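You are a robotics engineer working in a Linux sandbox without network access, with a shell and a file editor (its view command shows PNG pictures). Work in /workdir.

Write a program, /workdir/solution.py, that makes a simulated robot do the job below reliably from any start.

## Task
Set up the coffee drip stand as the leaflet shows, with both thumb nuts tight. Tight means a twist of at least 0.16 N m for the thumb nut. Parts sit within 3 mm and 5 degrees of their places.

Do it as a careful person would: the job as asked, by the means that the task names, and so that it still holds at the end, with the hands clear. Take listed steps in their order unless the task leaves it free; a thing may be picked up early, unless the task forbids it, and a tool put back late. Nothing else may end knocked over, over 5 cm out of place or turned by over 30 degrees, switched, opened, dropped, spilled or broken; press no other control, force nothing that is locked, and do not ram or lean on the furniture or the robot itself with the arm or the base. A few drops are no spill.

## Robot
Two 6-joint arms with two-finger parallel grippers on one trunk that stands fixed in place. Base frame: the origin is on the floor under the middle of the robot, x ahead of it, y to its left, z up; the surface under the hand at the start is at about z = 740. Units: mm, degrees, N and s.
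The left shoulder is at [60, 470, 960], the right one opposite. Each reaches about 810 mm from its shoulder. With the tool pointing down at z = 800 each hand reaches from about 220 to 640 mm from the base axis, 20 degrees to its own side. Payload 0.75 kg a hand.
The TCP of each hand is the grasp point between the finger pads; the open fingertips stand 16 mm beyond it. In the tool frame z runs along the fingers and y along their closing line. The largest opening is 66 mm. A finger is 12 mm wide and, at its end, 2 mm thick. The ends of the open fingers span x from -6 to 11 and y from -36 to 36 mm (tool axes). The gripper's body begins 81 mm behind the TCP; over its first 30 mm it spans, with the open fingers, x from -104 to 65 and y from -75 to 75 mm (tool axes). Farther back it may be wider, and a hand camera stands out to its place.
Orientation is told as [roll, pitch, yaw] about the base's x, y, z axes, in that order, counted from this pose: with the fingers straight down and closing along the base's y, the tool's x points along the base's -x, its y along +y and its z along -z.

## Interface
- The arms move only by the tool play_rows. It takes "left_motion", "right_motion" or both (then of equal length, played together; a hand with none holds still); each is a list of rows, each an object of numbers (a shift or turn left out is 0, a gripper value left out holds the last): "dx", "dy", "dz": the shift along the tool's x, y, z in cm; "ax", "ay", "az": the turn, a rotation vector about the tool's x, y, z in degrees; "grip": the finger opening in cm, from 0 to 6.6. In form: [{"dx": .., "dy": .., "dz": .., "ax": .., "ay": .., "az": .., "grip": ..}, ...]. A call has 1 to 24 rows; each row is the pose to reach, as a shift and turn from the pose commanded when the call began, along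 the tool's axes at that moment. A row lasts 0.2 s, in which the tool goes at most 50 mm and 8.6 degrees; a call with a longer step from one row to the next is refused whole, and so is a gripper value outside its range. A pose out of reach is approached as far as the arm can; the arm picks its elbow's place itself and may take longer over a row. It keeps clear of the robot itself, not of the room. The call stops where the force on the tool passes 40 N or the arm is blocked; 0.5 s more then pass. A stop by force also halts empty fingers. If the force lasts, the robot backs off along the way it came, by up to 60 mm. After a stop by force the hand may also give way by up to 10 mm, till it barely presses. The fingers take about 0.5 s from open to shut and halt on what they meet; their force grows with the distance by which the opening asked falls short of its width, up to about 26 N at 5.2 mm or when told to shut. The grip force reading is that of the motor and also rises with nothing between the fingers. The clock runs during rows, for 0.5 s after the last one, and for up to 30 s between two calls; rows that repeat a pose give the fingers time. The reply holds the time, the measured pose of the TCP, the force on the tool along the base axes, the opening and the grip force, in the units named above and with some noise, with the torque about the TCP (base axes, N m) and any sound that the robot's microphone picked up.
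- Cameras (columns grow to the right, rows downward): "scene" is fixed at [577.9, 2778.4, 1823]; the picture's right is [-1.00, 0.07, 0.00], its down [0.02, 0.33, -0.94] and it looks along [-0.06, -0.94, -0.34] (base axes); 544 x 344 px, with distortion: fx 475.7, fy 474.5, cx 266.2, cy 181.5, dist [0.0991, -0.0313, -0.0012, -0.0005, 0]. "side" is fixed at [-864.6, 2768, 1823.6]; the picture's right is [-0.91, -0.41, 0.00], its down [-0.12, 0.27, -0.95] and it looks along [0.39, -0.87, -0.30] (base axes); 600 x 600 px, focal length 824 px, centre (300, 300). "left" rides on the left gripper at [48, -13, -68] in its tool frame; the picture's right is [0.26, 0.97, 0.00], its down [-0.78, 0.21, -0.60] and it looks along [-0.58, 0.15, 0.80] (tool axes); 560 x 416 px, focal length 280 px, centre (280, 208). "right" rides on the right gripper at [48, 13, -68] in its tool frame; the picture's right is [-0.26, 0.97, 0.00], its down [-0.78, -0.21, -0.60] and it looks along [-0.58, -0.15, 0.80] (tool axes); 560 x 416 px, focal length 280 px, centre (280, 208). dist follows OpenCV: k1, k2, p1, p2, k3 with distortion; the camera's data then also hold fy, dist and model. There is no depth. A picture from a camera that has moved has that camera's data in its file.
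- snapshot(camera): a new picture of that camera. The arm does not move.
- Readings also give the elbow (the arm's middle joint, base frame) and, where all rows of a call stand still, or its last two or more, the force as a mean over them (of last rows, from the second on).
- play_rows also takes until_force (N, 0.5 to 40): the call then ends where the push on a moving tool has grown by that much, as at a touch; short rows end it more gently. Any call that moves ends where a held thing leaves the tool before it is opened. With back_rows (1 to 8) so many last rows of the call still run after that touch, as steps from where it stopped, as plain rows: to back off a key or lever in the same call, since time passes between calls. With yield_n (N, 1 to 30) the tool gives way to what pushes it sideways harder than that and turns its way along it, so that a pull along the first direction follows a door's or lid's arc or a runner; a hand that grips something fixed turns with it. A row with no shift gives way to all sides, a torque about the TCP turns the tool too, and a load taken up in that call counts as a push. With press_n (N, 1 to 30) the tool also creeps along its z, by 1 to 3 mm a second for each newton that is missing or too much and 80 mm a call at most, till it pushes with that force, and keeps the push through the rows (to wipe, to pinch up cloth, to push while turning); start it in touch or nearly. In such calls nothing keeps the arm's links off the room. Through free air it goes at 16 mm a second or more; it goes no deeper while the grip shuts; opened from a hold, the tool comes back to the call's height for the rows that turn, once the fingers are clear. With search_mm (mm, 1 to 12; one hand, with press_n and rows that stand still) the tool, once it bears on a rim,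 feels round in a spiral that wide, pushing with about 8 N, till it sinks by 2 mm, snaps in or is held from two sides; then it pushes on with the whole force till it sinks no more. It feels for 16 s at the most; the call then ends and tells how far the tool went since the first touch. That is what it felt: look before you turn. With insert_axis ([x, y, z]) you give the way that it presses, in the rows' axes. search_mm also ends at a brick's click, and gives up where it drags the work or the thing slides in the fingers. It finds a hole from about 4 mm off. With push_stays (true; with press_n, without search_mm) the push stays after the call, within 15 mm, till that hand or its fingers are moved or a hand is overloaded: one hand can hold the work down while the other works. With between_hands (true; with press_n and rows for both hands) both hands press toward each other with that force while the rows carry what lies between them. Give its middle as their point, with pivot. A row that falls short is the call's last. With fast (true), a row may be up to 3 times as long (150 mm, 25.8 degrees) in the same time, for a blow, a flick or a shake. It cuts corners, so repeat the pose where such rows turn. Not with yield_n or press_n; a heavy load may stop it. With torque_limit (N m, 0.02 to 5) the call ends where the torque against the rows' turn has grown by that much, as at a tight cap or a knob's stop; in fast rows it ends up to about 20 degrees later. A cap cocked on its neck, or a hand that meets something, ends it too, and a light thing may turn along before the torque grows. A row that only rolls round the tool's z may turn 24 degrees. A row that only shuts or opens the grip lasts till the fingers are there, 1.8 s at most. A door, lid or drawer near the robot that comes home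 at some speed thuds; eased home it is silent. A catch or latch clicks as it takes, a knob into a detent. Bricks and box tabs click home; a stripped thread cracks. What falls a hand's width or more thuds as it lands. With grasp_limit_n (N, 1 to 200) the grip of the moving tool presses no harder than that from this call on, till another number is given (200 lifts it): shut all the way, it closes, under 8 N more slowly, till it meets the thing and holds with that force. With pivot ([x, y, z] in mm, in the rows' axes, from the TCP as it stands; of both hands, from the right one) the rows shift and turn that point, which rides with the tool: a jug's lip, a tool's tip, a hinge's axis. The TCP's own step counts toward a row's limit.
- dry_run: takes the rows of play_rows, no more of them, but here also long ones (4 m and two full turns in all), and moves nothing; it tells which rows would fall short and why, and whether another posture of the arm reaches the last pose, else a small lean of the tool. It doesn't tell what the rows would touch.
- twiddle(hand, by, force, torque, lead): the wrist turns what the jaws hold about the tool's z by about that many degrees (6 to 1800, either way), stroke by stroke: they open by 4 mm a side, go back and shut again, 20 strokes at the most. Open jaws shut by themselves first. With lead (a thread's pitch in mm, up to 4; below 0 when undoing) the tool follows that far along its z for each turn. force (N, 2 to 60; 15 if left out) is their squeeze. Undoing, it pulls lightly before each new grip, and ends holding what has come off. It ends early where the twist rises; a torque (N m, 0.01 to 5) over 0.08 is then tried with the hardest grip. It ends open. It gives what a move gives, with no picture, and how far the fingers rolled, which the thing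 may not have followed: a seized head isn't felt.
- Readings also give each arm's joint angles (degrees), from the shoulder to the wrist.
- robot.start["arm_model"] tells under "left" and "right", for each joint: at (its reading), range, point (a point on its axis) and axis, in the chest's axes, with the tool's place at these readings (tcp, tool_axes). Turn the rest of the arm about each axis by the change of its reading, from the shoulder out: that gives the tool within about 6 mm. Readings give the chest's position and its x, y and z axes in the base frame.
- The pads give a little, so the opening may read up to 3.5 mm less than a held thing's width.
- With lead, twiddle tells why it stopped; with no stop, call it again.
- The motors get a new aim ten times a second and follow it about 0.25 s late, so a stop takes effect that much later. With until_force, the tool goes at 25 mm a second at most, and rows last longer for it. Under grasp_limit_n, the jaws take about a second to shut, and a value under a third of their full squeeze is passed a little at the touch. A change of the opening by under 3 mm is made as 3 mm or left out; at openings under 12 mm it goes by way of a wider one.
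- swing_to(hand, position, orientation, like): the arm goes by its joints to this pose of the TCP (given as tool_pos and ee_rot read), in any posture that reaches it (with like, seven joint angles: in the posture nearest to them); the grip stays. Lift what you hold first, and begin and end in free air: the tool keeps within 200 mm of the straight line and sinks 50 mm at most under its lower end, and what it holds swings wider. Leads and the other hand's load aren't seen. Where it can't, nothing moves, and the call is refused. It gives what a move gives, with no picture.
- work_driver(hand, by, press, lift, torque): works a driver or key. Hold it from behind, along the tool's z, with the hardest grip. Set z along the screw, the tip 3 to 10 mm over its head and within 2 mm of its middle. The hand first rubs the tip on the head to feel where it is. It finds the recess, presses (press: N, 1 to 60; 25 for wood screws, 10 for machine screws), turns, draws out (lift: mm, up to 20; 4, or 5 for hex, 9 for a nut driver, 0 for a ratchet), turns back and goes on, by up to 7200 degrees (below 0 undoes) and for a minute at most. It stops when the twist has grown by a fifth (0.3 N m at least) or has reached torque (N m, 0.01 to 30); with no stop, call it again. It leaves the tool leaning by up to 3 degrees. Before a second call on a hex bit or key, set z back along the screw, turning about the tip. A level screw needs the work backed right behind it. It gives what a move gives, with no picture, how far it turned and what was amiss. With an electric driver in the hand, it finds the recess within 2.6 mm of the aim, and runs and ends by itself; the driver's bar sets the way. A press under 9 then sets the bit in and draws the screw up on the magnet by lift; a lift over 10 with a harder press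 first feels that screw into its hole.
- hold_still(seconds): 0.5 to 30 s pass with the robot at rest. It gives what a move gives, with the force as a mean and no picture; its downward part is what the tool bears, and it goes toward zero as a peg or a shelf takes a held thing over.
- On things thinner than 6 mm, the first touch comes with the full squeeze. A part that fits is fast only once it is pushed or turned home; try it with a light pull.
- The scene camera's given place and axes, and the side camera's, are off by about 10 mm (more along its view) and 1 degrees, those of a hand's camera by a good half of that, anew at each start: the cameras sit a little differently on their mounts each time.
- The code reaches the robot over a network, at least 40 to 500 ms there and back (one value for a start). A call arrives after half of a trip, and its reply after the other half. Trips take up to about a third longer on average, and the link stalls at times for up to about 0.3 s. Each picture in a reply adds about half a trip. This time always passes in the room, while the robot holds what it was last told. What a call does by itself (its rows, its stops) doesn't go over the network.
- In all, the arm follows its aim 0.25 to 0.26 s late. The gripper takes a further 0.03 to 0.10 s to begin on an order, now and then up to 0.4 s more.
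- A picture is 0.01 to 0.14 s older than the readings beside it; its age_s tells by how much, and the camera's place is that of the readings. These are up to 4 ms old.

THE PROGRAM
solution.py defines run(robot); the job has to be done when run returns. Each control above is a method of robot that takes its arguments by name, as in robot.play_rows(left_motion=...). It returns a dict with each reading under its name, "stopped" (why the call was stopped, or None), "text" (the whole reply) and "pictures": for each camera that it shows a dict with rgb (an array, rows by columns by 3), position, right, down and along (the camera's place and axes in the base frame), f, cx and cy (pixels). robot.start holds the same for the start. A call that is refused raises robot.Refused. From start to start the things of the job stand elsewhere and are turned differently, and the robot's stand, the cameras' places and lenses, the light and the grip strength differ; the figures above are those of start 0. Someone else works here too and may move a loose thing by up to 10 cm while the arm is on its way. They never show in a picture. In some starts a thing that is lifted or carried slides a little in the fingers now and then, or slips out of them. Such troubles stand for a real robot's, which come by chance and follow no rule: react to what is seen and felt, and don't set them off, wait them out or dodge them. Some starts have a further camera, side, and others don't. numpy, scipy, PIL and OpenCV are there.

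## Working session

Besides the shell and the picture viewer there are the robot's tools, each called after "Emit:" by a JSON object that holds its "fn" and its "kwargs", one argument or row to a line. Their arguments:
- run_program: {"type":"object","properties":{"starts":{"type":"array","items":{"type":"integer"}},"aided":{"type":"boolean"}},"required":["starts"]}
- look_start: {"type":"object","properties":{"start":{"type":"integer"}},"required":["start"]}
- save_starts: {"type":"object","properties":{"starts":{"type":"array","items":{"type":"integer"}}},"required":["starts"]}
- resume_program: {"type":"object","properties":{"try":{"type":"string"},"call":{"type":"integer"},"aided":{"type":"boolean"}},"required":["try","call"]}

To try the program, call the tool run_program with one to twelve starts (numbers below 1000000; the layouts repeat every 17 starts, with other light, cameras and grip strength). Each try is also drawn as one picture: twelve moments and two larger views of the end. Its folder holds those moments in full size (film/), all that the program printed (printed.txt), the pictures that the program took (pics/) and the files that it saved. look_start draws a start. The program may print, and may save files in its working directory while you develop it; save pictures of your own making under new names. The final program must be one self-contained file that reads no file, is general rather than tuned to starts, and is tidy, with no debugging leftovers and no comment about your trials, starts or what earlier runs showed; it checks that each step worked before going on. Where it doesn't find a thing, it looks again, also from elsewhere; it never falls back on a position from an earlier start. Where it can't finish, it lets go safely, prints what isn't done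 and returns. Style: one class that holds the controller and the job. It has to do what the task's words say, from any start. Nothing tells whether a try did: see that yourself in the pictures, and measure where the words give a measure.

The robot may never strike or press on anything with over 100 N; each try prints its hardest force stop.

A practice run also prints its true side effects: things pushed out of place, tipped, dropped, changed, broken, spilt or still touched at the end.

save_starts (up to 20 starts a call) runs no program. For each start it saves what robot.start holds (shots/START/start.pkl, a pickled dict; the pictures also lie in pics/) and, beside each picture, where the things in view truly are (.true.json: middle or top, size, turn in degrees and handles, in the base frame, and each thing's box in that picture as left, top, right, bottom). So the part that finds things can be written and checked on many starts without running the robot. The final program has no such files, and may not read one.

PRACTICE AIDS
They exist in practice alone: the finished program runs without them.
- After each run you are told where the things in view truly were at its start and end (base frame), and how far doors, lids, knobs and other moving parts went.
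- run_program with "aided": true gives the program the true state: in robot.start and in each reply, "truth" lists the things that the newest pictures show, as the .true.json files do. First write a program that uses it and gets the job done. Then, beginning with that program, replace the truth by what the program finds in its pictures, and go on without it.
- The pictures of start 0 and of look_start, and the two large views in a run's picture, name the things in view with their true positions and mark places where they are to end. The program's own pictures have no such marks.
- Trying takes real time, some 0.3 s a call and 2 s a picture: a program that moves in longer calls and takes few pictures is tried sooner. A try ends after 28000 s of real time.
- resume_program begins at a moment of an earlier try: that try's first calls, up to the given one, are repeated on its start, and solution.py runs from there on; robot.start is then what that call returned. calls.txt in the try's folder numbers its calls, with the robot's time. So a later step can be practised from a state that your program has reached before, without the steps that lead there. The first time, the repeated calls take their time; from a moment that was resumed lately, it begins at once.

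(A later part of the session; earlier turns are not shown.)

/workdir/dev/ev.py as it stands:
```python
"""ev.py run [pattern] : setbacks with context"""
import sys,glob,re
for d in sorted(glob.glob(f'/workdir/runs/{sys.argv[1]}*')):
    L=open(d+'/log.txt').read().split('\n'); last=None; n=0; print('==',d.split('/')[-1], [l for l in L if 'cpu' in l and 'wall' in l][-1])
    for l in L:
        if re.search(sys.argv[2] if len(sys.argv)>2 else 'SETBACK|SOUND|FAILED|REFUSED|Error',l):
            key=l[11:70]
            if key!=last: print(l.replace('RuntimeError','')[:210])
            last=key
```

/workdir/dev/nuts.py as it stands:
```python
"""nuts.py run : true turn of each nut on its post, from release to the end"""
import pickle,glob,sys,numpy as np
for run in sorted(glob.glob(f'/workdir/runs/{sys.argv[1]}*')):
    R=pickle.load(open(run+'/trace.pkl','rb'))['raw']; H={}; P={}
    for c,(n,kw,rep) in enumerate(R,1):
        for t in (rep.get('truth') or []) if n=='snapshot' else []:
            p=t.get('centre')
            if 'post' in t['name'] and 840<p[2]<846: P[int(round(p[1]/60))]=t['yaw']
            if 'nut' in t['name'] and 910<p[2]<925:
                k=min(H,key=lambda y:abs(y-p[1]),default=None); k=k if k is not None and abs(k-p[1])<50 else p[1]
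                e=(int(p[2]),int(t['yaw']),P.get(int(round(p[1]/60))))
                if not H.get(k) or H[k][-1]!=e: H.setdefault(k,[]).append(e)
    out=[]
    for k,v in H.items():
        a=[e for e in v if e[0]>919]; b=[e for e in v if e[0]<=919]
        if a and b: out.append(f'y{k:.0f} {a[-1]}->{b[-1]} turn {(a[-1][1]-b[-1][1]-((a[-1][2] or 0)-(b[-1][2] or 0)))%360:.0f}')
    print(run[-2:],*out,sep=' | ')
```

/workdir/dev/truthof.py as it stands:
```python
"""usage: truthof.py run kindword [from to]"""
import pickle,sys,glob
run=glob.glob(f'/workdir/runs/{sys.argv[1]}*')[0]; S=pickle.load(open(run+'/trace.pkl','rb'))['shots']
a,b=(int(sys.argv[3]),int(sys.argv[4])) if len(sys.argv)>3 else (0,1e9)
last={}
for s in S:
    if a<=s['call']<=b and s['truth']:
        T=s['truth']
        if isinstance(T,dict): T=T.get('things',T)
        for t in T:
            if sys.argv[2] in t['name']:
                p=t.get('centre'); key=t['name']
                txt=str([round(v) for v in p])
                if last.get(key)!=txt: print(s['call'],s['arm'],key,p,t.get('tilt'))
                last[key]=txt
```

```bash
cd /workdir && python3 dev/ev.py 024 'SETBACK|STOP|FAILED|DROP' | cut -c1-200; python3 dev/nuts.py 024; python3 dev/seated.py 024
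```

```text
== 024_start119  842  1824 cpu 152 wall 2883
 137   284 SETBACK ('the beaker is not where it was')
 459   999   STOP stopped in row 8 (right hand): the torque grew by the amount asked; the commanded pose is now the measured one | t: 999.2 left_tool_pos: [294.8, 403.7, 1060.2] left_ee_rot: [1.3, 1.1
 465  1009   STOP stopped in row 3 (right hand): the torque grew by the amount asked; the commanded pose is now the measured one | t: 1008.8 left_tool_pos: [294.8, 403.7, 1060.2] left_ee_rot: [1.3, 1.
 476  1029   STOP stopped in row 6 (right hand): the torque grew by the amount asked; the commanded pose is now the measured one | t: 1029.0 left_tool_pos: [294.8, 403.7, 1060.2] left_ee_rot: [1.3, 1.
 560  1271   STOP stopped in row 3 (left hand): the torque grew by the amount asked; the commanded pose is now the measured one | t: 1271.0 left_tool_pos: [462.8, 147.6, 928.0] left_ee_rot: [1.9, 1.0,
 571  1288   STOP stopped in row 4 (left hand): the torque grew by the amount asked; the commanded pose is now the measured one | t: 1288.2 left_tool_pos: [463.3, 147.6, 928.4] left_ee_rot: [1.6, 0.9,
== 024_start121 1018  2142 cpu 200 wall 3387
 390   778 SETBACK ('the nut is not where it was')
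 407   821 SETBACK ('the grip on the nut is blocked')
 410   826 SETBACK ('there is no free way for the left arm')
 412   832   STOP None | t: 832.0 left_tool_pos: [283.6, 72.8, 828.3] left_ee_rot: [17.8, 57.8, -108.2] left_ft_force: [-0.5, 11.5, 2.7] left_ft_
 413   833 SETBACK ('the left arm was stopped: out of reach')
 415   835   STOP None | t: 835.3 left_tool_pos: [282.1, 70.9, 830.3] left_ee_rot: [18.0, 57.7, -107.9] left_ft_force: [-0.1, 4.3, 0.2] left_ft_t
 416   836 SETBACK ('the left arm was stopped: out of reach')
 418   838   STOP None | t: 838.1 left_tool_pos: [282.0, 67.9, 833.1] left_ee_rot: [18.8, 57.0, -107.5] left_ft_force: [-0.3, 5.5, -2.9] left_ft_
 419   839 SETBACK ('the left arm was stopped: out of reach')
 426   858 SETBACK ('the grip on the nut is blocked')
 461   940 SETBACK ('the nut cannot be seated as it is held')
 600  1300   STOP stopped in row 9 (right hand): the torque grew by the amount asked; the commanded pose is now the measured one | t: 1299.5 left_tool_pos: [296.1, 401.6, 1061.0] left_ee_rot: [-0.3, 1
 606  1309   STOP stopped in row 5 (right hand): the torque grew by the amount asked; the commanded pose is now the measured one | t: 1309.1 left_tool_pos: [296.1, 401.6, 1061.0] left_ee_rot: [-0.3, 1
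 724  1601   STOP stopped in row 12 (left hand): the torque grew by the amount asked; the commanded pose is now the measured one | t: 1601.3 left_tool_pos: [561.9, 98.9, 928.3] left_ee_rot: [-0.3, -30
 731  1612   STOP stopped in row 3 (left hand): the torque grew by the amount asked; the commanded pose is now the measured one | t: 1612.5 left_tool_pos: [555.3, 99.3, 927.8] left_ee_rot: [1.0, -28.7
== 024_start122  866  1928 cpu 146 wall 3077
 458  1043   STOP stopped in row 4 (right hand): the torque grew by the amount asked; the commanded pose is now the measured one | t: 1042.8 left_tool_pos: [300.2, 401.2, 1059.0] left_ee_rot: [1.5, 0.
 465  1054   STOP stopped in row 3 (right hand): the torque grew by the amount asked; the commanded pose is now the measured one | t: 1053.5 left_tool_pos: [300.2, 401.2, 1059.0] left_ee_rot: [1.5, 0.
 558  1312   STOP stopped in row 4 (left hand): the torque grew by the amount asked; the commanded pose is now the measured one | t: 1312.2 left_tool_pos: [462.6, 144.4, 928.4] left_ee_rot: [1.2, -0.7
 564  1321   STOP stopped in row 3 (left hand): the torque grew by the amount asked; the commanded pose is now the measured one | t: 1320.8 left_tool_pos: [461.9, 144.8, 926.5] left_ee_rot: [1.2, -0.9
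== 024_start123 1015  1904 cpu 172 wall 3191
 376   668 SETBACK ('the nut is not where it was')
 565  1099   STOP stopped in row 5 (right hand): the torque grew by the amount asked; the commanded pose is now the measured one | t: 1099.0 left_tool_pos: [288.2, 402.2, 1060.1] left_ee_rot: [-0.5, 3
 571  1107   STOP stopped in row 7 (right hand): the torque grew by the amount asked; the commanded pose is now the measured one | t: 1107.4 left_tool_pos: [288.2, 402.2, 1060.1] left_ee_rot: [-0.5, 3
 577  1115   STOP stopped in row 3 (right hand): the torque grew by the amount asked; the commanded pose is now the measured one | t: 1115.2 left_tool_pos: [288.2, 402.3, 1060.1] left_ee_rot: [-0.5, 3
 719  1409   STOP stopped in row 5 (left hand): the torque grew by the amount asked; the commanded pose is now the measured one | t: 1409.0 left_tool_pos: [512.4, 57.7, 920.9] left_ee_rot: [-0.4, -26.
 727  1419   STOP stopped in row 2 (left hand): the torque grew by the amount asked; the commanded pose is now the measured one | t: 1418.6 left_tool_pos: [511.2, 57.8, 922.6] left_ee_rot: [1.4, -26.8
 735  1428   STOP stopped in row 3 (left hand): the torque grew by the amount asked; the commanded pose is now the measured one | t: 1427.7 left_tool_pos: [511.5, 57.8, 923.6] left_ee_rot: [1.5, -26.6
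== 024_start125 1295  2598 cpu 202 wall 4353
 212   454 SETBACK ('the grid sits askew')
 775  1562   STOP stopped in row 5 (left hand): the torque grew by the amount asked; the commanded pose is now the measured one | t: 1561.9 left_tool_pos: [599.7, 97.7, 928.4] left_ee_rot: [-2.6, -45.
 824  1662   STOP stopped in row 8 (left hand): the torque grew by the amount asked; the commanded pose is now the measured one | t: 1661.8 left_tool_pos: [603.5, 100.6, 932.7] left_ee_rot: [-2.1, -46
 836  1683   STOP stopped in row 9 (left hand): the torque grew by the amount asked; the commanded pose is now the measured one | t: 1683.2 left_tool_pos: [604.3, 99.9, 931.5] left_ee_rot: [-1.3, -46.
 855  1715 SETBACK ('the fingers are held up at the nut')
 978  2014   STOP stopped in row 8 (right hand): the torque grew by the amount asked; the commanded pose is now the measured one | t: 2014.4 left_tool_pos: [304.4, 394.2, 1059.8] left_ee_rot: [-1.6, -
 984  2025   STOP stopped in row 7 (right hand): the torque grew by the amount asked; the commanded pose is now the measured one | t: 2024.6 left_tool_pos: [304.4, 394.2, 1059.8] left_ee_rot: [-1.6, -
 990  2033   STOP stopped in row 3 (right hand): the torque grew by the amount asked; the commanded pose is now the measured one | t: 2032.8 left_tool_pos: [304.4, 394.2, 1059.8] left_ee_rot: [-1.6, -
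== 024_start127  947  1851 cpu 156 wall 3251
 495   989   STOP stopped in row 6 (right hand): the torque grew by the amount asked; the commanded pose is now the measured one | t: 988.7 left_tool_pos: [305.0, 400.2, 1058.7] left_ee_rot: [1.7, -1.
 502   998   STOP stopped in row 4 (right hand): the torque grew by the amount asked; the commanded pose is now the measured one | t: 997.7 left_tool_pos: [305.0, 400.2, 1058.7] left_ee_rot: [1.7, -1.
 508  1005   STOP stopped in row 3 (right hand): the torque grew by the amount asked; the commanded pose is now the measured one | t: 1004.9 left_tool_pos: [305.0, 400.2, 1058.7] left_ee_rot: [1.7, -1
 603  1248   STOP stopped in row 4 (left hand): the torque grew by the amount asked; the commanded pose is now the measured one | t: 1248.0 left_tool_pos: [504.0, 88.3, 930.4] left_ee_rot: [1.1, -31.5
 619  1277   STOP stopped in row 6 (left hand): the torque grew by the amount asked; the commanded pose is now the measured one | t: 1276.9 left_tool_pos: [500.1, 89.8, 928.9] left_ee_rot: [1.9, -31.2
 630  1298   STOP stopped in row 10 (left hand): the held thing left the tool; the commanded pose is now the measured one | t: 1297.9 left_tool_pos: [494.9, 85.2, 932.3] left_ee_rot: [1.8, -31.2, -34.
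 631  1299 SETBACK ('the left arm was stopped: stopped in row 10 (left hand): the held thing left the tool; the commanded pose is now the measured one')
 654  1335   STOP stopped in row 3 (left hand): the torque grew by the amount asked; the commanded pose is now the measured one | t: 1335.0 left_tool_pos: [512.6, 91.6, 929.2] left_ee_rot: [0.9, -16.7
== 024_start130  949  1980 cpu 144 wall 3243
 392   774 SETBACK ('the nut is not where it was')
 504  1070   STOP stopped in row 6 (right hand): the torque grew by the amount asked; the commanded pose is now the measured one | t: 1070.0 left_tool_pos: [302.9, 402.5, 1060.6] left_ee_rot: [1.8, -0
 510  1079   STOP stopped in row 3 (right hand): the torque grew by the amount asked; the commanded pose is now the measured one | t: 1078.6 left_tool_pos: [302.9, 402.5, 1060.6] left_ee_rot: [1.8, -0
 647  1392   STOP stopped in row 6 (right hand): the torque grew by the amount asked; the commanded pose is now the measured one | t: 1392.1 left_tool_pos: [302.8, 402.5, 1060.6] left_ee_rot: [1.8, -0
 654  1403   STOP stopped in row 3 (right hand): the torque grew by the amount asked; the commanded pose is now the measured one | t: 1402.6 left_tool_pos: [302.9, 402.5, 1060.6] left_ee_rot: [1.8, -0
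== 024_start132  906  1982 cpu 152 wall 3181
 514  1122   STOP stopped in row 3 (left hand): the torque grew by the amount asked; the commanded pose is now the measured one | t: 1121.8 left_tool_pos: [504.8, 96.4, 927.7] left_ee_rot: [-3.2, -28.
 614  1391   STOP stopped in row 6 (right hand): the torque grew by the amount asked; the commanded pose is now the measured one | t: 1390.8 left_tool_pos: [300.7, 391.6, 1060.7] left_ee_rot: [-2.0, -
 620  1400   STOP stopped in row 2 (right hand): the torque grew by the amount asked; the commanded pose is now the measured one | t: 1399.7 left_tool_pos: [300.7, 391.5, 1060.7] left_ee_rot: [-2.0, -
 626  1408   STOP stopped in row 3 (right hand): the torque grew by the amount asked; the commanded pose is now the measured one | t: 1408.0 left_tool_pos: [300.7, 391.6, 1060.7] left_ee_rot: [-2.0, -
== 024_start135 1070  2087 cpu 213 wall 3684
 233   453 SETBACK ('the beaker sits askew')
 625  1236   STOP stopped in row 3 (left hand): the torque grew by the amount asked; the commanded pose is now the measured one | t: 1236.3 left_tool_pos: [554.5, 147.2, 925.4] left_ee_rot: [-2.5, -20
 751  1523   STOP stopped in row 9 (right hand): the torque grew by the amount asked; the commanded pose is now the measured one | t: 1523.2 left_tool_pos: [297.6, 390.7, 1059.3] left_ee_rot: [-3.1, -
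 758  1534   STOP stopped in row 5 (right hand): the torque grew by the amount asked; the commanded pose is now the measured one | t: 1533.5 left_tool_pos: [297.6, 390.6, 1059.3] left_ee_rot: [-3.1, -
 764  1542   STOP stopped in row 4 (right hand): the torque grew by the amount asked; the commanded pose is now the measured one | t: 1541.5 left_tool_pos: [297.6, 390.6, 1059.3] left_ee_rot: [-3.1, -
== 024_start140 1012  2052 cpu 194 wall 3323
 180   347 SETBACK ('the beaker is not where it was')
 359   694 SETBACK ('the fingers are held up at the post')
 614  1254   STOP stopped in row 5 (left hand): the torque grew by the amount asked; the commanded pose is now the measured one | t: 1254.0 left_tool_pos: [514.3, 62.1, 921.0] left_ee_rot: [-0.1, -34.
 621  1264   STOP stopped in row 3 (left hand): the torque grew by the amount asked; the commanded pose is now the measured one | t: 1263.5 left_tool_pos: [510.5, 58.2, 925.8] left_ee_rot: [1.9, -34.8
 708  1492   STOP stopped in row 6 (right hand): the torque grew by the amount asked; the commanded pose is now the measured one | t: 1492.4 left_tool_pos: [284.9, 402.8, 1063.4] left_ee_rot: [-0.3, 3
 714  1501   STOP stopped in row 3 (right hand): the torque grew by the amount asked; the commanded pose is now the measured one | t: 1501.0 left_tool_pos: [284.9, 402.8, 1063.4] left_ee_rot: [-0.3, 3
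== 024_start142  767  1678 cpu 407 wall 2656
 465   878 SETBACK ('the bridge cannot be seated as it is held')
 470   888   STOP stopped in row 7 (right hand): the force on the tool passed its limit at 40 N (the readings are from after the stop); the commanded pose is now the measured one | t: 888.2 left_tool_
 471   889 SETBACK ('the right arm was stopped: stopped in row 7 (right hand): the force on the tool passed its limit at 40 N (the readings are from after the stop); the commanded pose is now the meas
 475   894   STOP stopped in row 5 (right hand): the force on the tool passed its limit at 40 N (the readings are from after the stop); the commanded pose is now the measured one | t: 893.5 left_tool_
 476   894 SETBACK ('the right arm was stopped: stopped in row 5 (right hand): the force on the tool passed its limit at 40 N (the readings are from after the stop); the commanded pose is now the meas
 480   899   STOP stopped in row 5 (right hand): the force on the tool passed its limit at 40 N (the readings are from after the stop); the commanded pose is now the measured one | t: 899.0 left_tool_
 481   900 SETBACK ('the right arm was stopped: stopped in row 5 (right hand): the force on the tool passed its limit at 40 N (the readings are from after the stop); the commanded pose is now the meas
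 485   905   STOP stopped in row 6 (right hand): the force on the tool passed its limit at 40 N (the readings are from after the stop); the commanded pose is now the measured one | t: 904.7 left_tool_
 486   906 SETBACK ('the right arm was stopped: stopped in row 6 (right hand): the force on the tool passed its limit at 40 N (the readings are from after the stop); the commanded pose is now the meas
 490   910   STOP stopped in row 4 (right hand): the force on the tool passed its limit at 40 N (the readings are from after the stop); the commanded pose is now the measured one | t: 909.8 left_tool_
 491   911 SETBACK ('the right arm was stopped: stopped in row 4 (right hand): the force on the tool passed its limit at 40 N (the readings are from after the stop); the commanded pose is now the meas
 495   915   STOP stopped in row 5 (right hand): the force on the tool passed its limit at 40 N (the readings are from after the stop); the commanded pose is now the measured one | t: 914.9 left_tool_
 496   916 SETBACK ('the right arm was stopped: stopped in row 5 (right hand): the force on the tool passed its limit at 40 N (the readings are from after the stop); the commanded pose is now the meas
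 502   927 SETBACK ('the bridge slipped')
 575  1143 SETBACK ('the beaker sits askew')
 593  1189 SETBACK ('the beaker is not in its seat')
 651  1350 SETBACK ('the beaker is not where it was')
 761  1668 SETBACK ('the fingers are held up at the beaker')
 761  1668 FAILED bridge the fingers are held up at the beaker
== 024_start159 1266  2772 cpu 201 wall 4380
 228   498 SETBACK ('the fingers are held up at the beaker')
 316   710 SETBACK ('the beaker sits askew')
 795  1730   STOP stopped in row 6 (left hand): the torque grew by the amount asked; the commanded pose is now the measured one | t: 1730.5 left_tool_pos: [601.3, 96.8, 929.8] left_ee_rot: [-2.9, -45.
 808  1755   STOP stopped in row 5 (left hand): the torque grew by the amount asked; the commanded pose is now the measured one | t: 1755.4 left_tool_pos: [599.6, 96.9, 930.4] left_ee_rot: [-2.3, -45.
 814  1766   STOP stopped in row 6 (left hand): the torque grew by the amount asked; the commanded pose is now the measured one | t: 1765.6 left_tool_pos: [601.4, 97.6, 932.8] left_ee_rot: [-3.5, -45.
 936  2091   STOP stopped in row 16 (right hand): the torque grew by the amount asked; the commanded pose is now the measured one | t: 2091.4 left_tool_pos: [302.2, 394.2, 1061.0] left_ee_rot: [-2.6, 
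 948  2119   STOP stopped in row 8 (right hand): the torque grew by the amount asked; the commanded pose is now the measured one | t: 2118.6 left_tool_pos: [302.2, 394.1, 1061.0] left_ee_rot: [-2.6, -
 957  2133   STOP stopped in row 3 (right hand): the torque grew by the amount asked; the commanded pose is now the measured one | t: 2133.4 left_tool_pos: [302.2, 394.1, 1061.0] left_ee_rot: [-2.6, -
19 | y-115 (922, 63, -91.0)->(915, -92, -93.0) turn 153 | y145 (922, -40, 0.0)->(915, -140, -2.0) turn 98
21 | y-164 (922, 136, -179.0)->(915, 11, 178.0) turn 122 | y96 (922, -52, 0.0)->(915, -157, -2.0) turn 103
22 | y-115 (922, 114, 90.0)->(915, 0, 88.0) turn 112 | y145 (922, -92, 0.0)->(915, 146, -3.0) turn 119
23 | y45 (922, 121, -90.0)->(915, 9, -92.0) turn 110 | y-215 (922, -17, 0.0)->(915, -138, -2.0) turn 119
25 | y95 (922, 89, 0.0)->(915, -96, -2.0) turn 183 | y-164 (922, 56, 180.0)->(915, -90, 177.0) turn 143
27 | y96 (922, 43, 0.0)->(915, -158, -3.0) turn 198 | y-164 (922, -73, 90.0)->(915, 174, 88.0) turn 111
30 | y-5 (922, -149, -90.0)->(915, 92, -92.0) turn 117 | y-265 (922, 110, -180.0)->(915, -9, 178.0) turn 117
32 | y-165 (922, -146, 0.0)->(915, 91, -2.0) turn 121 | y95 (922, 55, 0.0)->(915, -81, -2.0) turn 134
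35 | y-115 (922, -177, -90.0)->(915, 27, -91.0) turn 155 | y145 (922, -60, 0.0)->(915, -176, -2.0) turn 114
40 | y45 (922, 124, 0.0)->(915, 2, 0.0) turn 122 | y-215 (922, 147, 0.0)->(915, 30, -3.0) turn 114
42
59 | y-164 (922, 55, -90.0)->(915, -146, -92.0) turn 199 | y95 (922, 88, 0.0)->(915, -102, -1.0) turn 189
119 [460.  15.] pan(0,1) grid(0,0) beak-(0,0) beak+(0,0) brid(0,0) cup+(0,1) cup-(0,1) disc+(0,1) disc-(1,1) lid+(0,1) lid-(1,1) brus(-1,0)
121 [559.5 -34.5] pan(1,0) grid(1,1) beak-(1,0) beak+(-0,2) brid(-0,1) cup+(1,0) cup-(0,0) disc+(-0,1) disc-(0,0) lid+(-0,1) lid-(-1,1) brus(-0,1)
122 [460.  15.] pan(1,0) grid(1,0) beak-(2,1) beak+(1,-1) brid(0,0) cup+(0,0) cup-(1,0) disc+(1,-1) disc-(1,1) lid-(1,0) lid+(1,0) brus(1,0)
123 [510.5 -84.5] pan(1,0) grid(1,0) beak-(0,0) beak+(1,-1) brid(-1,-0) cup+(-0,1) cup-(0,-1) disc+(-1,1) disc-(-1,-1) lid+(-0,1) lid-(0,-1) brus(-1,-0)
125 [610. -35.] pan(0,1) grid(0,1) beak-(1,1) beak+(0,2) brid(1,1) cup+(1,1) cup-(0,0) disc+(0,0) disc-(1,0) lid+(2,1) lid-(0,0) brus(2,0)
127 [510.5 -34. ] pan(0,0) grid(1,0) beak-(1,0) beak+(1,1) brid(0,1) cup+(-0,0) cup-(1,0) disc+(-1,-1) disc-(1,1) lid+(-0,0) lid-(1,0) brus(0,1)
130 [ 510. -135.] pan(0,1) grid(0,0) beak+(0,1) beak-(0,1) brid(0,0) cup-(-1,0) cup+(0,0) disc+(0,0) disc-(-1,1) lid+(1,0) lid-(0,0) brus(1,0)
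132 [510. -35.] pan(0,0) grid(0,1) beak-(1,1) brid(0,1) beak+(0,1) cup+(0,0) cup-(-1,0) disc+(-1,0) disc-(-1,-1) lid+(0,1) lid-(-1,0) brus(-1,1)
135 [560.5  15. ] pan(0,-1) grid(0,-0) beak-(1,-1) beak+(2,-1) brid(-0,0) cup+(-0,1) cup-(-1,0) disc-(-1,1) disc+(-0,1) lid-(-1,0) lid+(-0,1) brus(1,1)
140 [510. -85.] pan(0,0) grid(1,0) beak+(1,0) beak-(1,1) brid(0,1) cup+(-1,0) cup-(0,1) disc+(-1,1) disc-(1,1) lid+(-1,0) lid-(0,1) brus(0,1)
142 [609.  -39.5] pan(-20,-2) grid(-19,-2) beak-(-13,-4) beak+(-21,-1)
159 [611.  -34.5] pan(-1,0) grid(0,2) beak-(-1,-0) brid(0,-0) beak+(0,0) cup+(0,-0) cup-(-1,-0) disc+(-1,-0) disc-(-1,-0) lid+(-1,-0) lid-(0,-0) brus(0,-0)
```

```bash
cd /workdir && awk '$1>=383 && $1<=500' runs/024_start121/log.txt | cut -c1-220
```

```text
 384   766   look r ?nut:0.73 
 386   768   look l base:0.55 
 386   768   end off [ 0.  -0.  -0.2] tilt 0.1
 386   768   plan cpu 0.5
 386   768 TAKE nut left  cost 1.3 at [363.4 161.  741.1] tilt 12 grip [ 0.1  0.2 10.3] rel -22 lean 11 heading -4
 390   778   look l base:0.38 ?nut:0.34 
 390   778   FORGET nut [363.4 161.  741.1] misfits 0
 390   778 SETBACK RuntimeError('the nut is not where it was')
 391   780   grip 52 -> 52.0 f0.0 moved [ 0.  -0.1  0.1]
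 392   781   grip 66 -> 66.1 f0.1 moved [-0.  0. -0.]
 395   785   look l base:0.66 
 395   785   EXAMINE nut [361.5 161.3 749.6] tilt 9
 398   791   look l base:0.55 
 401   796   look l base:0.54 
 404   800   look l base:0.52 
 404   800   adopt nut 0.61 [360.2 162.2 759.2] tilt 169
 404   800   SOUGHT nut missing 1->0 cpu 14
 404   800   plan cpu 2.5
 404   800 TAKE nut left  cost 37.7 at [360.2 162.2 759.2] tilt 169 grip [ 1.  -1.7  5.9] rel 120 lean 59 heading -124
 407   821   FOLLOWED nut 0.35 [ -1.4  -2.   -1.2  17.3 -13.4   1.7]
 407   821   look l base:0.65 ?nut:0.61 
 407   821 SETBACK RuntimeError('the grip on the nut is blocked')
 408   823   grip 52 -> 52.0 f0.0 moved [ 0.1  0.1 -0.4]
 410   826   grip 66 -> 66.1 f0.1 moved [0. 0. 0.]
 410   826   plan cpu 2.9
 410   826 TAKE nut left  cost 37.9 at [358.9 160.2 757.8] tilt 155 grip [-2.   0.5  6.2] rel 112 lean 44 heading 12
 410   826 SETBACK RuntimeError('there is no free way for the left arm')
 411   830   grip 62 -> 61.9 f0.0 moved [-0.2  0.   0. ]
 412   832   STOP None | t: 832.0 left_tool_pos: [283.6, 72.8, 828.3] left_ee_rot: [17.8, 57.8, -108.2] left_ft_force: [-0.5, 11.5, 2.7] left_ft_
 413   833 SETBACK RuntimeError('the left arm was stopped: out of reach')
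 414   834   grip 66 -> 66.1 f0.1 moved [ 0.1 -0.   0.2]
 415   835   STOP None | t: 835.3 left_tool_pos: [282.1, 70.9, 830.3] left_ee_rot: [18.0, 57.7, -107.9] left_ft_force: [-0.1, 4.3, 0.2] left_ft_t
 416   836 SETBACK RuntimeError('the left arm was stopped: out of reach')
 417   837   grip 66 -> 66.1 f0.1 moved [-0.1 -0.3  0.4]
 418   838   STOP None | t: 838.1 left_tool_pos: [282.0, 67.9, 833.1] left_ee_rot: [18.8, 57.0, -107.5] left_ft_force: [-0.3, 5.5, -2.9] left_ft_
 419   839 SETBACK RuntimeError('the left arm was stopped: out of reach')
 420   840   grip 66 -> 66.1 f0.1 moved [-0.5 -1.1  2.7]
 422   844   grip 66 -> 66.1 f0.0 moved [0. 0. 0.]
 422   844   plan cpu 3.5
 422   844 TAKE nut left  cost 39.0 at [358.9 160.2 757.8] tilt 155 grip [-1.   1.7  5.9] rel 120 lean 40 heading 53
 426   858   FOLLOWED nut 0.26 [  2.4   3.    2.8 -20.1  21.2  -2.8]
 426   858   look l ?nut:0.67 
 426   858 SETBACK RuntimeError('the grip on the nut is blocked')
 427   860   grip 52 -> 52.0 f0.1 moved [ 0.6 -0.4  0.5]
 428   861   grip 66 -> 66.1 f0.2 moved [0. 0. 0.]
 428   861   plan cpu 3.7
 428   861 TAKE nut left  cost 37.9 at [361.4 163.1 760.5] tilt 171 grip [-0.1  0.2  7.2] rel 112 lean 60 heading -125
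 432   875   FOLLOWED nut 0.26 [ -3.2  -2.7  -1.   20.4 -18.4   2.4]
 432   875   look l base:0.62 ?nut:0.56 
 432   875 SETBACK RuntimeError('the grip on the nut is blocked')
 433   877   grip 52 -> 52.0 f0.2 moved [ 0.1 -0.2  0.2]
 434   878   grip 66 -> 66.1 f0.1 moved [0. 0. 0.]
 434   878   plan cpu 4.1
 434   878 TAKE nut left  cost 37.2 at [358.2 160.4 759.3] tilt 157 grip [-0.5  1.9 10.4] rel 120 lean 44 heading 68
 438   894   FOLLOWED nut 0.33 [  3.    3.3  -0.3 -25.9  16.1  -5.4]
 438   894   look l base:0.85 ?nut:0.63 
 438   894 SETBACK RuntimeError('the grip on the nut is blocked')
 439   895   grip 52 -> 52.0 f0.1 moved [ 0.1 -0.1  0.2]
 440   896   grip 66 -> 66.1 f0.1 moved [0. 0. 0.]
 440   896   plan cpu 3.8
 440   896 TAKE nut left  cost 37.7 at [361.2 163.8 759.2] tilt 164 grip [-0.  -2.   5.9] rel 120 lean 45 heading -97
 444   911   look l base:0.52 ?nut:0.40 
 445   913   settle 1 [-1.1  0.2 -0.2]
 447   914   look l ?nut:0.48 
 451   921   settle 4 [ 0.2 -0.3  0.9]
 452   922   grip 0 -> 26.3 f33.0 moved [ 1.  -0.2  0.8]
 453   924 PUT nut left [416.7 -23.5 758.6] TIP 69
 455   925   look l *nut:0.34 | hand nut [-0.   1.3  0.  -0.1 -0.  -0.3] | off [-55.8 187.2  11.7] tilt 164.8 sd 2.18
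 458   936   settle 1 [ 0.4 -0.9  0.8]
 460   938   FOLLOWED nut 0.46 [-2.8 -0.3  0.8 -2.3 24.5  0.1]
 460   938   look l base:0.77 *nut:0.68 | hand nut [ 1.   1.3 -2.5 -0.8 25.2 -0.5] | off [-3.  -0.7 16.6] tilt 94.3 sd 1.13
 461   940   end off [-2.9 -1.1 16.7] tilt 94.4
 461   940 SETBACK RuntimeError('the nut cannot be seated as it is held')
 461   940 PUT nut left [403.2 -70.6 762.7] TIP 94
 463   944   look l base:0.80 *nut:0.71 | hand nut [ 1.   1.3 -2.4 -1.4 25.4 -0.9] | off [11.4 45.7 12.9] tilt 94.5 sd 1.26
 465   949   settle 1 [ 0.2 -0.2 -1.3]
 467   950   look l base:0.80 *nut:0.72 | hand nut [ 0.9  1.3 -2.6 -1.7 25.7 -1. ] | off [ 0.7 -0.  14.1] tilt 94.7 sd 1.01
 467   950   settle 0 [ 0.7 -0.   9.1]
 468   953   rub 0 [ 1.5 -0.7  1.3 -0.3 -0.1  0.1] F [0.8, 0.7, -0.1] | off [ 1.5 -0.8 -1.1] tilt 94.3 sd 1.01
 469   954   grip 34 -> 34.4 f0.0 moved [-0.  -0.1  0.1]
 469   954   FORGET nut [404.3 -72.2 761.6] misfits 0
 470   956   end off [ 1.5 -0.9 -1. ] tilt 94.3
 471   957   grip 66 -> 66.1 f0.0 moved [0. 0. 0.]
 476   969   look r base:0.67 
 476   969   EXAMINE nut [416.5 -74.9 762.6] tilt 110
 479   976   look r base:0.62 
 482   981   look r base:0.64 
 485   985   look r base:0.74 
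 485   985   adopt nut 0.75 [423.7 -74.9 761.6] tilt 90
 485   985   SOUGHT nut missing 1->0 cpu 5
 485   985   plan cpu 0.5
 485   985 TAKE nut left  cost 1.3 at [423.7 -74.9 761.6] tilt 90 grip [-0.  -0.7 11. ] rel 45 lean 46 heading 173
 490  1004   look l base:0.68 ?nut:0.73 
 491  1006   settle 1 [-1.4 -0.   0.4]
 493  1007   look l base:0.61 ?nut:0.71 
 494  1010   settle 1 [-0.5  0.6  0.2]
 495  1011   grip 0 -> 26.6 f33.4 moved [0.2 0.  0.2]
 496  1012 PUT nut left [561.3  91.5 914.1] 
 498  1014   look l base:0.59 *nut:0.62 | hand nut [-0.1 -0.6  0.1  0.   0.2  0. ] | off [-138.6 -164.8 -143.5] tilt 89.8 sd 0.92
```

```bash
cd /workdir && awk '$1>=440 && $1<=505' runs/024_start142/log.txt | cut -c1-220; cat dev/t17.py; cat dev/t6.py; cat dev/par.sh
```

```text
 440   830   grip 20 -> 20.5 f0.0 moved [0.2 0.1 0.1]
 441   832   end off [ 0.6 -0.1 -0. ] tilt 0.0
 441   832   plan cpu 1.8
 441   832 TAKE bridge right  cost 14.3 at [465.6 -33.3 755.4] tilt 0 grip [  0.  -78.9   6.6] rel 45 lean 45 heading 90
 445   843   look r base:0.65 ?brid:0.69 
 446   845   settle 1 [ 0.7 -0.4  0.4]
 448   846   look r base:0.67 ?brid:0.75 
 450   850   settle 2 [-0.2 -0.  -1.1]
 451   852   grip 0 -> 57.5 f32.8 moved [0.6 0.8 1.2]
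 452   854 PUT bridge right [609.2 -31.9 895.8] 
 454   855   look r base:0.35 post:0.75 *brid:0.44 | hand bridge [-1.  -0.4 -0.9  0.3 -0.2 -0.5] | off [-142.7   -0.9 -106.2] tilt 0.6 sd 0.93
 459   867   settle 4 [ -2.5  -2.  -11.6]
 461   868   look r *brid:0.42 | hand bridge [-2.6 -0.7 -2.   0.5 -1.3 -0.5] | off [-3.2 -2.3 25.8] tilt 1.7 sd 1.05
 461   868   vantage 1.05->0.65 cpu 1.0 [ 522.1   16.9 1003.2]
 464   876   look l post:0.61 post:0.46 *brid:0.77 | hand bridge [-2.6 -1.  -2.1  0.7 -1.4 -0.5] | off [-2.8 -1.9 24.7] tilt 1.7 sd 0.65
 464   876   vantage 0.65->0.56 cpu 1.0 [612.5 199.2 989.8]
 465   878   end off [-9.6 -4.5 18.7] tilt 6.3
 465   878 SETBACK RuntimeError('the bridge cannot be seated as it is held')
 466   879   grip 66 -> 66.0 f0.0 moved [ 0. -0. -0.]
 466   879 PUT bridge right [467.3 -32.6 755.9] STAGED
 468   880   look r *brid:0.39 | hand bridge [-2.6 -1.  -2.1  0.7 -1.4 -0.5] | off [132.2  -4.7 158.8] tilt 6.3 sd 6.47
 470   888   STOP stopped in row 7 (right hand): the force on the tool passed its limit at 40 N (the readings are from after the stop); the commanded pose is now the measured one | t: 888.2 left_tool_pos: [302.7, 393.7, 
 471   889   end off [ 99.4 -13.  165.8] tilt 12.9
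 471   889 SETBACK RuntimeError('the right arm was stopped: stopped in row 7 (right hand): the force on the tool passed its limit at 40 N (the readings are from after the stop); the commanded pose is now the measured one
 472   890   grip 66 -> 66.0 f0.1 moved [-0.  -0.1 -0. ]
 472   890 PUT bridge right [467.3 -32.6 755.9] STAGED
 474   891   look r *brid:0.27 | hand bridge [-2.6 -1.  -2.1  0.7 -1.4 -0.5] | off [ 99.4 -13.  166. ] tilt 12.9 sd 7.44
 475   894   STOP stopped in row 5 (right hand): the force on the tool passed its limit at 40 N (the readings are from after the stop); the commanded pose is now the measured one | t: 893.5 left_tool_pos: [302.8, 393.6, 
 476   894   end off [ 92.2 -14.  168.5] tilt 14.2
 476   894 SETBACK RuntimeError('the right arm was stopped: stopped in row 5 (right hand): the force on the tool passed its limit at 40 N (the readings are from after the stop); the commanded pose is now the measured one
 477   895   grip 66 -> 66.0 f0.0 moved [0. 0. 0.]
 477   895 PUT bridge right [467.3 -32.6 755.9] STAGED
 479   896   look r *brid:0.30 | hand bridge [-2.6 -1.  -2.1  0.7 -1.4 -0.5] | off [ 92.2 -14.1 169.6] tilt 14.2 sd 8.20
 480   899   STOP stopped in row 5 (right hand): the force on the tool passed its limit at 40 N (the readings are from after the stop); the commanded pose is now the measured one | t: 899.0 left_tool_pos: [302.8, 393.6, 
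 481   900   end off [ 75.8 -18.8 155.5] tilt 16.7
 481   900 SETBACK RuntimeError('the right arm was stopped: stopped in row 5 (right hand): the force on the tool passed its limit at 40 N (the readings are from after the stop); the commanded pose is now the measured one
 482   901   grip 66 -> 66.0 f0.1 moved [0. 0. 0.]
 482   901 PUT bridge right [467.3 -32.6 755.9] STAGED
 484   902   look r *brid:0.37 | hand bridge [-2.6 -1.  -2.1  0.7 -1.4 -0.5] | off [ 76.1 -18.6 156.7] tilt 16.6 sd 8.94
 485   905   STOP stopped in row 6 (right hand): the force on the tool passed its limit at 40 N (the readings are from after the stop); the commanded pose is now the measured one | t: 904.7 left_tool_pos: [302.8, 393.6, 
 486   906   end off [ 67.  -20.6 167. ] tilt 19.9
 486   906 SETBACK RuntimeError('the right arm was stopped: stopped in row 6 (right hand): the force on the tool passed its limit at 40 N (the readings are from after the stop); the commanded pose is now the measured one
 487   906   grip 66 -> 66.0 f0.1 moved [0. 0. 0.]
 487   906 PUT bridge right [467.3 -32.6 755.9] STAGED
 489   908   look r *brid:0.34 | hand bridge [-2.6 -1.  -2.1  0.7 -1.4 -0.5] | off [ 67.  -20.5 167.7] tilt 19.9 sd 9.64
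 490   910   STOP stopped in row 4 (right hand): the force on the tool passed its limit at 40 N (the readings are from after the stop); the commanded pose is now the measured one | t: 909.8 left_tool_pos: [302.9, 393.5, 
 491   911   end off [ 59.1 -22.1 158.9] tilt 21.3
 491   911 SETBACK RuntimeError('the right arm was stopped: stopped in row 4 (right hand): the force on the tool passed its limit at 40 N (the readings are from after the stop); the commanded pose is now the measured one
 492   912   grip 66 -> 66.0 f0.1 moved [0. 0. 0.]
 492   912 PUT bridge right [467.3 -32.6 755.9] STAGED
 494   913   look r *brid:0.32 | hand bridge [-2.6 -1.  -2.1  0.7 -1.4 -0.5] | off [ 59.3 -21.9 160.1] tilt 21.4 sd 10.27
 495   915   STOP stopped in row 5 (right hand): the force on the tool passed its limit at 40 N (the readings are from after the stop); the commanded pose is now the measured one | t: 914.9 left_tool_pos: [302.9, 393.5, 
 496   916   end off [ 46.  -23.3 159.7] tilt 23.8
 496   916 SETBACK RuntimeError('the right arm was stopped: stopped in row 5 (right hand): the force on the tool passed its limit at 40 N (the readings are from after the stop); the commanded pose is now the measured one
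 497   917   grip 66 -> 66.0 f0.2 moved [0. 0. 0.]
 497   917 PUT bridge right [467.3 -32.6 755.9] STAGED
 499   918   look r *brid:0.13 | hand bridge [-2.6 -1.  -2.1  0.7 -1.4 -0.5] | off [ 46.3 -23.4 160.5] tilt 23.7 sd 10.89
 502   927   settle 2 [-1.6 -0.6  0.4]
 502   927   end off [-1.5 -0.6 15. ] tilt 0.6
 502   927 SETBACK RuntimeError('the bridge slipped')
 503   928   grip 66 -> 66.0 f0.1 moved [ 0.  -0.  -0.1]
 503   928   FORGET bridge [465.7 -33.1 770.9] misfits 0
 504   930   grip 54 -> 57.7 f15.8 moved [-3.2  5.8  1.3]
exec(open('/workdir/dev/lib.py').read())
j=restored(sys.argv[1],'bridge'); t=j.parts('bridge')[0]; seat=j.seats_for('bridge')[0]
if len(sys.argv)>2: j.things=[x for x in j.things if x.placed or x is t]
G=GRIPS['bridge']; take=j.take_costs(t,t.pose); W=j.seat_pose(seat); put=j.grip_costs(t,W,3.5,np.ones((2,len(G.cost))))
print([ (a.errors[:6]/DEG) for a in j.arms])
rows=[]
for a in (0,1):
  for g in range(len(G.cost)):
    for s in (0,1):
      for s2 in (0,1):
        if np.isfinite(put[a,g,s2]):
            T=W@G.spins[s2]@G.pose[g]; q=j.joints_for(j.arms[a],shifted(T,40*UP))/DEG
            rows.append((take[a,g,s]+put[a,g,s2],take[a,g,s],put[a,g,s2],G.cost[g],a,s,s2,G.width[g],(T@[0,0,10,1])[:3]-W[:3,3],180-tilt_of(T)/DEG,q))
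rows.sort(key=lambda r:min(r[0],99)+r[2]*1e-3)
for r in rows[:24]: print(*[np.round(x,1) for x in r])
exec(open('/workdir/dev/lib.py').read())
def fake(s):
    L=pickle.load(open(f'/workdir/runs/008_start17/log.pkl','rb'))
    class R: start=L[0][2]; Refused=KeyError
    j=DripStand(R); j.base=j.add_thing('base',pose([*BASES[s%17],748]),spread(1,1)); j.board=j.base.pose
    for t in layout(s):
        T=true_pose(t); c=np.array(t['centre'],float)
        if t['tilt']:
            r=c[:2]-BASES[s%17]-BOARD.mean(0); over=np.abs(r)-(BOARD[1]-BOARD.mean(0)); k=over.argmax(); out=np.eye(3)[k]*np.sign(r[k])
            R_=Rotation.from_rotvec(np.cross(UP,out)*t['tilt']*DEG).as_matrix()@T[:3,:3]; T=pose(c-R_[:,2]*SHAPES[t['kind']].high[2]/2,R_)
        j.add_thing(t['kind'],T,spread(1,1))
        if t['kind'] in HOLDERS: j.add_thing(HOLDERS[t['kind']],T,spread(1,1))
    rng=np.random.default_rng(s)
    for a in j.arms: a.errors[:6]=rng.standard_normal(6)*[1,.4,.4,2.5,2.5,2.5]*DEG*(s>16)
    for a in j.arms: a.q=j.joints_for(a,hand_pose([300,400*a.side,1060]))
    return j
if __name__=='__main__':
  for s in [int(a) for a in sys.argv[1:]] or range(17):
    j=fake(s); t0=time.time(); out=[]
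    for t in j.shut_in():
        p=j.plans_aside(t)[0]; out.append(f'aside {t.kind} {p.cost:.0f}')
        if np.isfinite(p.cost): t.pose=j.seat_pose(p.seat)
    for kind in STEPS:
        seats=j.seats_for(kind)
        for _ in range(6):
            if all(x.part for x in seats): break
            try:
                p=j.plan(kind,[x for x in seats if not x.part])
                if not np.isfinite(p.cost): raise RuntimeError('')
            except RuntimeError as e:
                out.append('!!'+kind+str(e)[:8]); t=[t for t in j.parts(kind) if not t.placed]
                for a,x in zip(t,[x for x in seats if not x.part]): a.pose=j.seat_pose(x); a.placed=True; x.part=a
                break
            t=p.thing; out.append(f"{t.kind[:4]}{p.arm.name[0].upper()}{p.cost:.0f}/{(180-tilt_of(p.grip)/DEG)*np.sign(1e-6-p.grip[2,0]):.0f}"+('~' if norm(delta(p.grip,p.held))>.01 else '')+('' if p.seat.final else '>'))
            t.pose=j.seat_pose(p.seat)
            if p.seat.final: t.placed=True; p.seat.part=t
        if kind=='nut':
            for x in seats:
                if x.part:
                    x.place=x.place-RUN*UP
                    try: a,g=j.strokes_for(x.part,x); out.append(f'[{a.name[0]}{(len(g)-1)*7.5:.0f}/{180-tilt_of(g[0])/DEG:.0f}]')
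                    except RuntimeError: out.append('!!screw')
    print(s,f'{time.time()-t0:.0f}s',*out,flush=True)
#!/bin/bash
# par.sh script args... : splits the args over two processes
s=$1; shift; a=(); b=(); k=0; for x in "$@"; do if ((k++%2)); then b+=($x); else a+=($x); fi; done
export OMP_NUM_THREADS=1 OPENBLAS_NUM_THREADS=1
python3 $s "${a[@]}" > /tmp/o1 2>&1 & sleep 1; python3 $s "${b[@]}" > /tmp/o2 2>&1; wait; cat /tmp/o1 /tmp/o2
```

```bash
cd /workdir && python3 dev/truthof.py 024_start121 nut 380 500 | cut -c1-220 | head -40; python3 dev/show.py 024_start121 390 398 401 404 407 426 -c 2>&1 | tail -3
```

```text
384 right thumb nut [560.0, -164.0, 922.0] 0
384 right thumb nut [360.0, 163.0, 749.0] 11
386 left thumb nut [560.0, -164.0, 922.0] 0
386 left thumb nut [360.0, 163.0, 749.0] 11
390 left thumb nut [560.0, -164.0, 922.0] 0
390 left thumb nut [360.0, 163.0, 749.0] 11
395 left thumb nut [560.0, -164.0, 922.0] 0
395 left thumb nut [360.0, 163.0, 749.0] 11
398 left thumb nut [560.0, -164.0, 922.0] 0
398 left thumb nut [360.0, 163.0, 749.0] 11
401 left thumb nut [560.0, -164.0, 922.0] 0
401 left thumb nut [360.0, 163.0, 749.0] 11
404 left thumb nut [560.0, -164.0, 922.0] 0
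404 left thumb nut [360.0, 163.0, 749.0] 11
407 left thumb nut [560.0, -164.0, 922.0] 0
407 left thumb nut [360.0, 163.0, 749.0] 11
426 left thumb nut [560.0, -164.0, 922.0] 0
426 left thumb nut [360.0, 163.0, 749.0] 11
432 left thumb nut [560.0, -164.0, 922.0] 0
432 left thumb nut [360.0, 163.0, 749.0] 11
438 left thumb nut [560.0, -164.0, 922.0] 0
438 left thumb nut [360.0, 163.0, 749.0] 11
444 left thumb nut [560.0, -164.0, 922.0] 0
444 left thumb nut [360.0, 163.0, 749.0] 11
447 left thumb nut [560.0, -164.0, 922.0] 0
447 left thumb nut [360.0, 163.0, 749.0] 11
455 left thumb nut [560.0, -164.0, 922.0] 0
455 left thumb nut [360.0, 164.0, 763.0] 6
460 left thumb nut [560.0, -164.0, 922.0] 0
460 left thumb nut [424.0, -22.0, 776.0] 95
463 left thumb nut [560.0, -164.0, 922.0] 0
463 left thumb nut [425.0, -22.0, 777.0] 95
467 left thumb nut [560.0, -164.0, 922.0] 0
467 left thumb nut [414.0, -70.0, 778.0] 96
476 right thumb nut [560.0, -164.0, 922.0] 0
476 right thumb nut [416.0, -72.0, 762.0] 90
479 right thumb nut [560.0, -164.0, 922.0] 0
479 right thumb nut [416.0, -72.0, 762.0] 90
482 right thumb nut [560.0, -164.0, 922.0] 0
482 right thumb nut [416.0, -72.0, 762.0] 90
    if n in a: i=a.index(n); v=a[i+1]; del a[i:i+2]; return v
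                               ~^^^^^
IndexError: list index out of range
```

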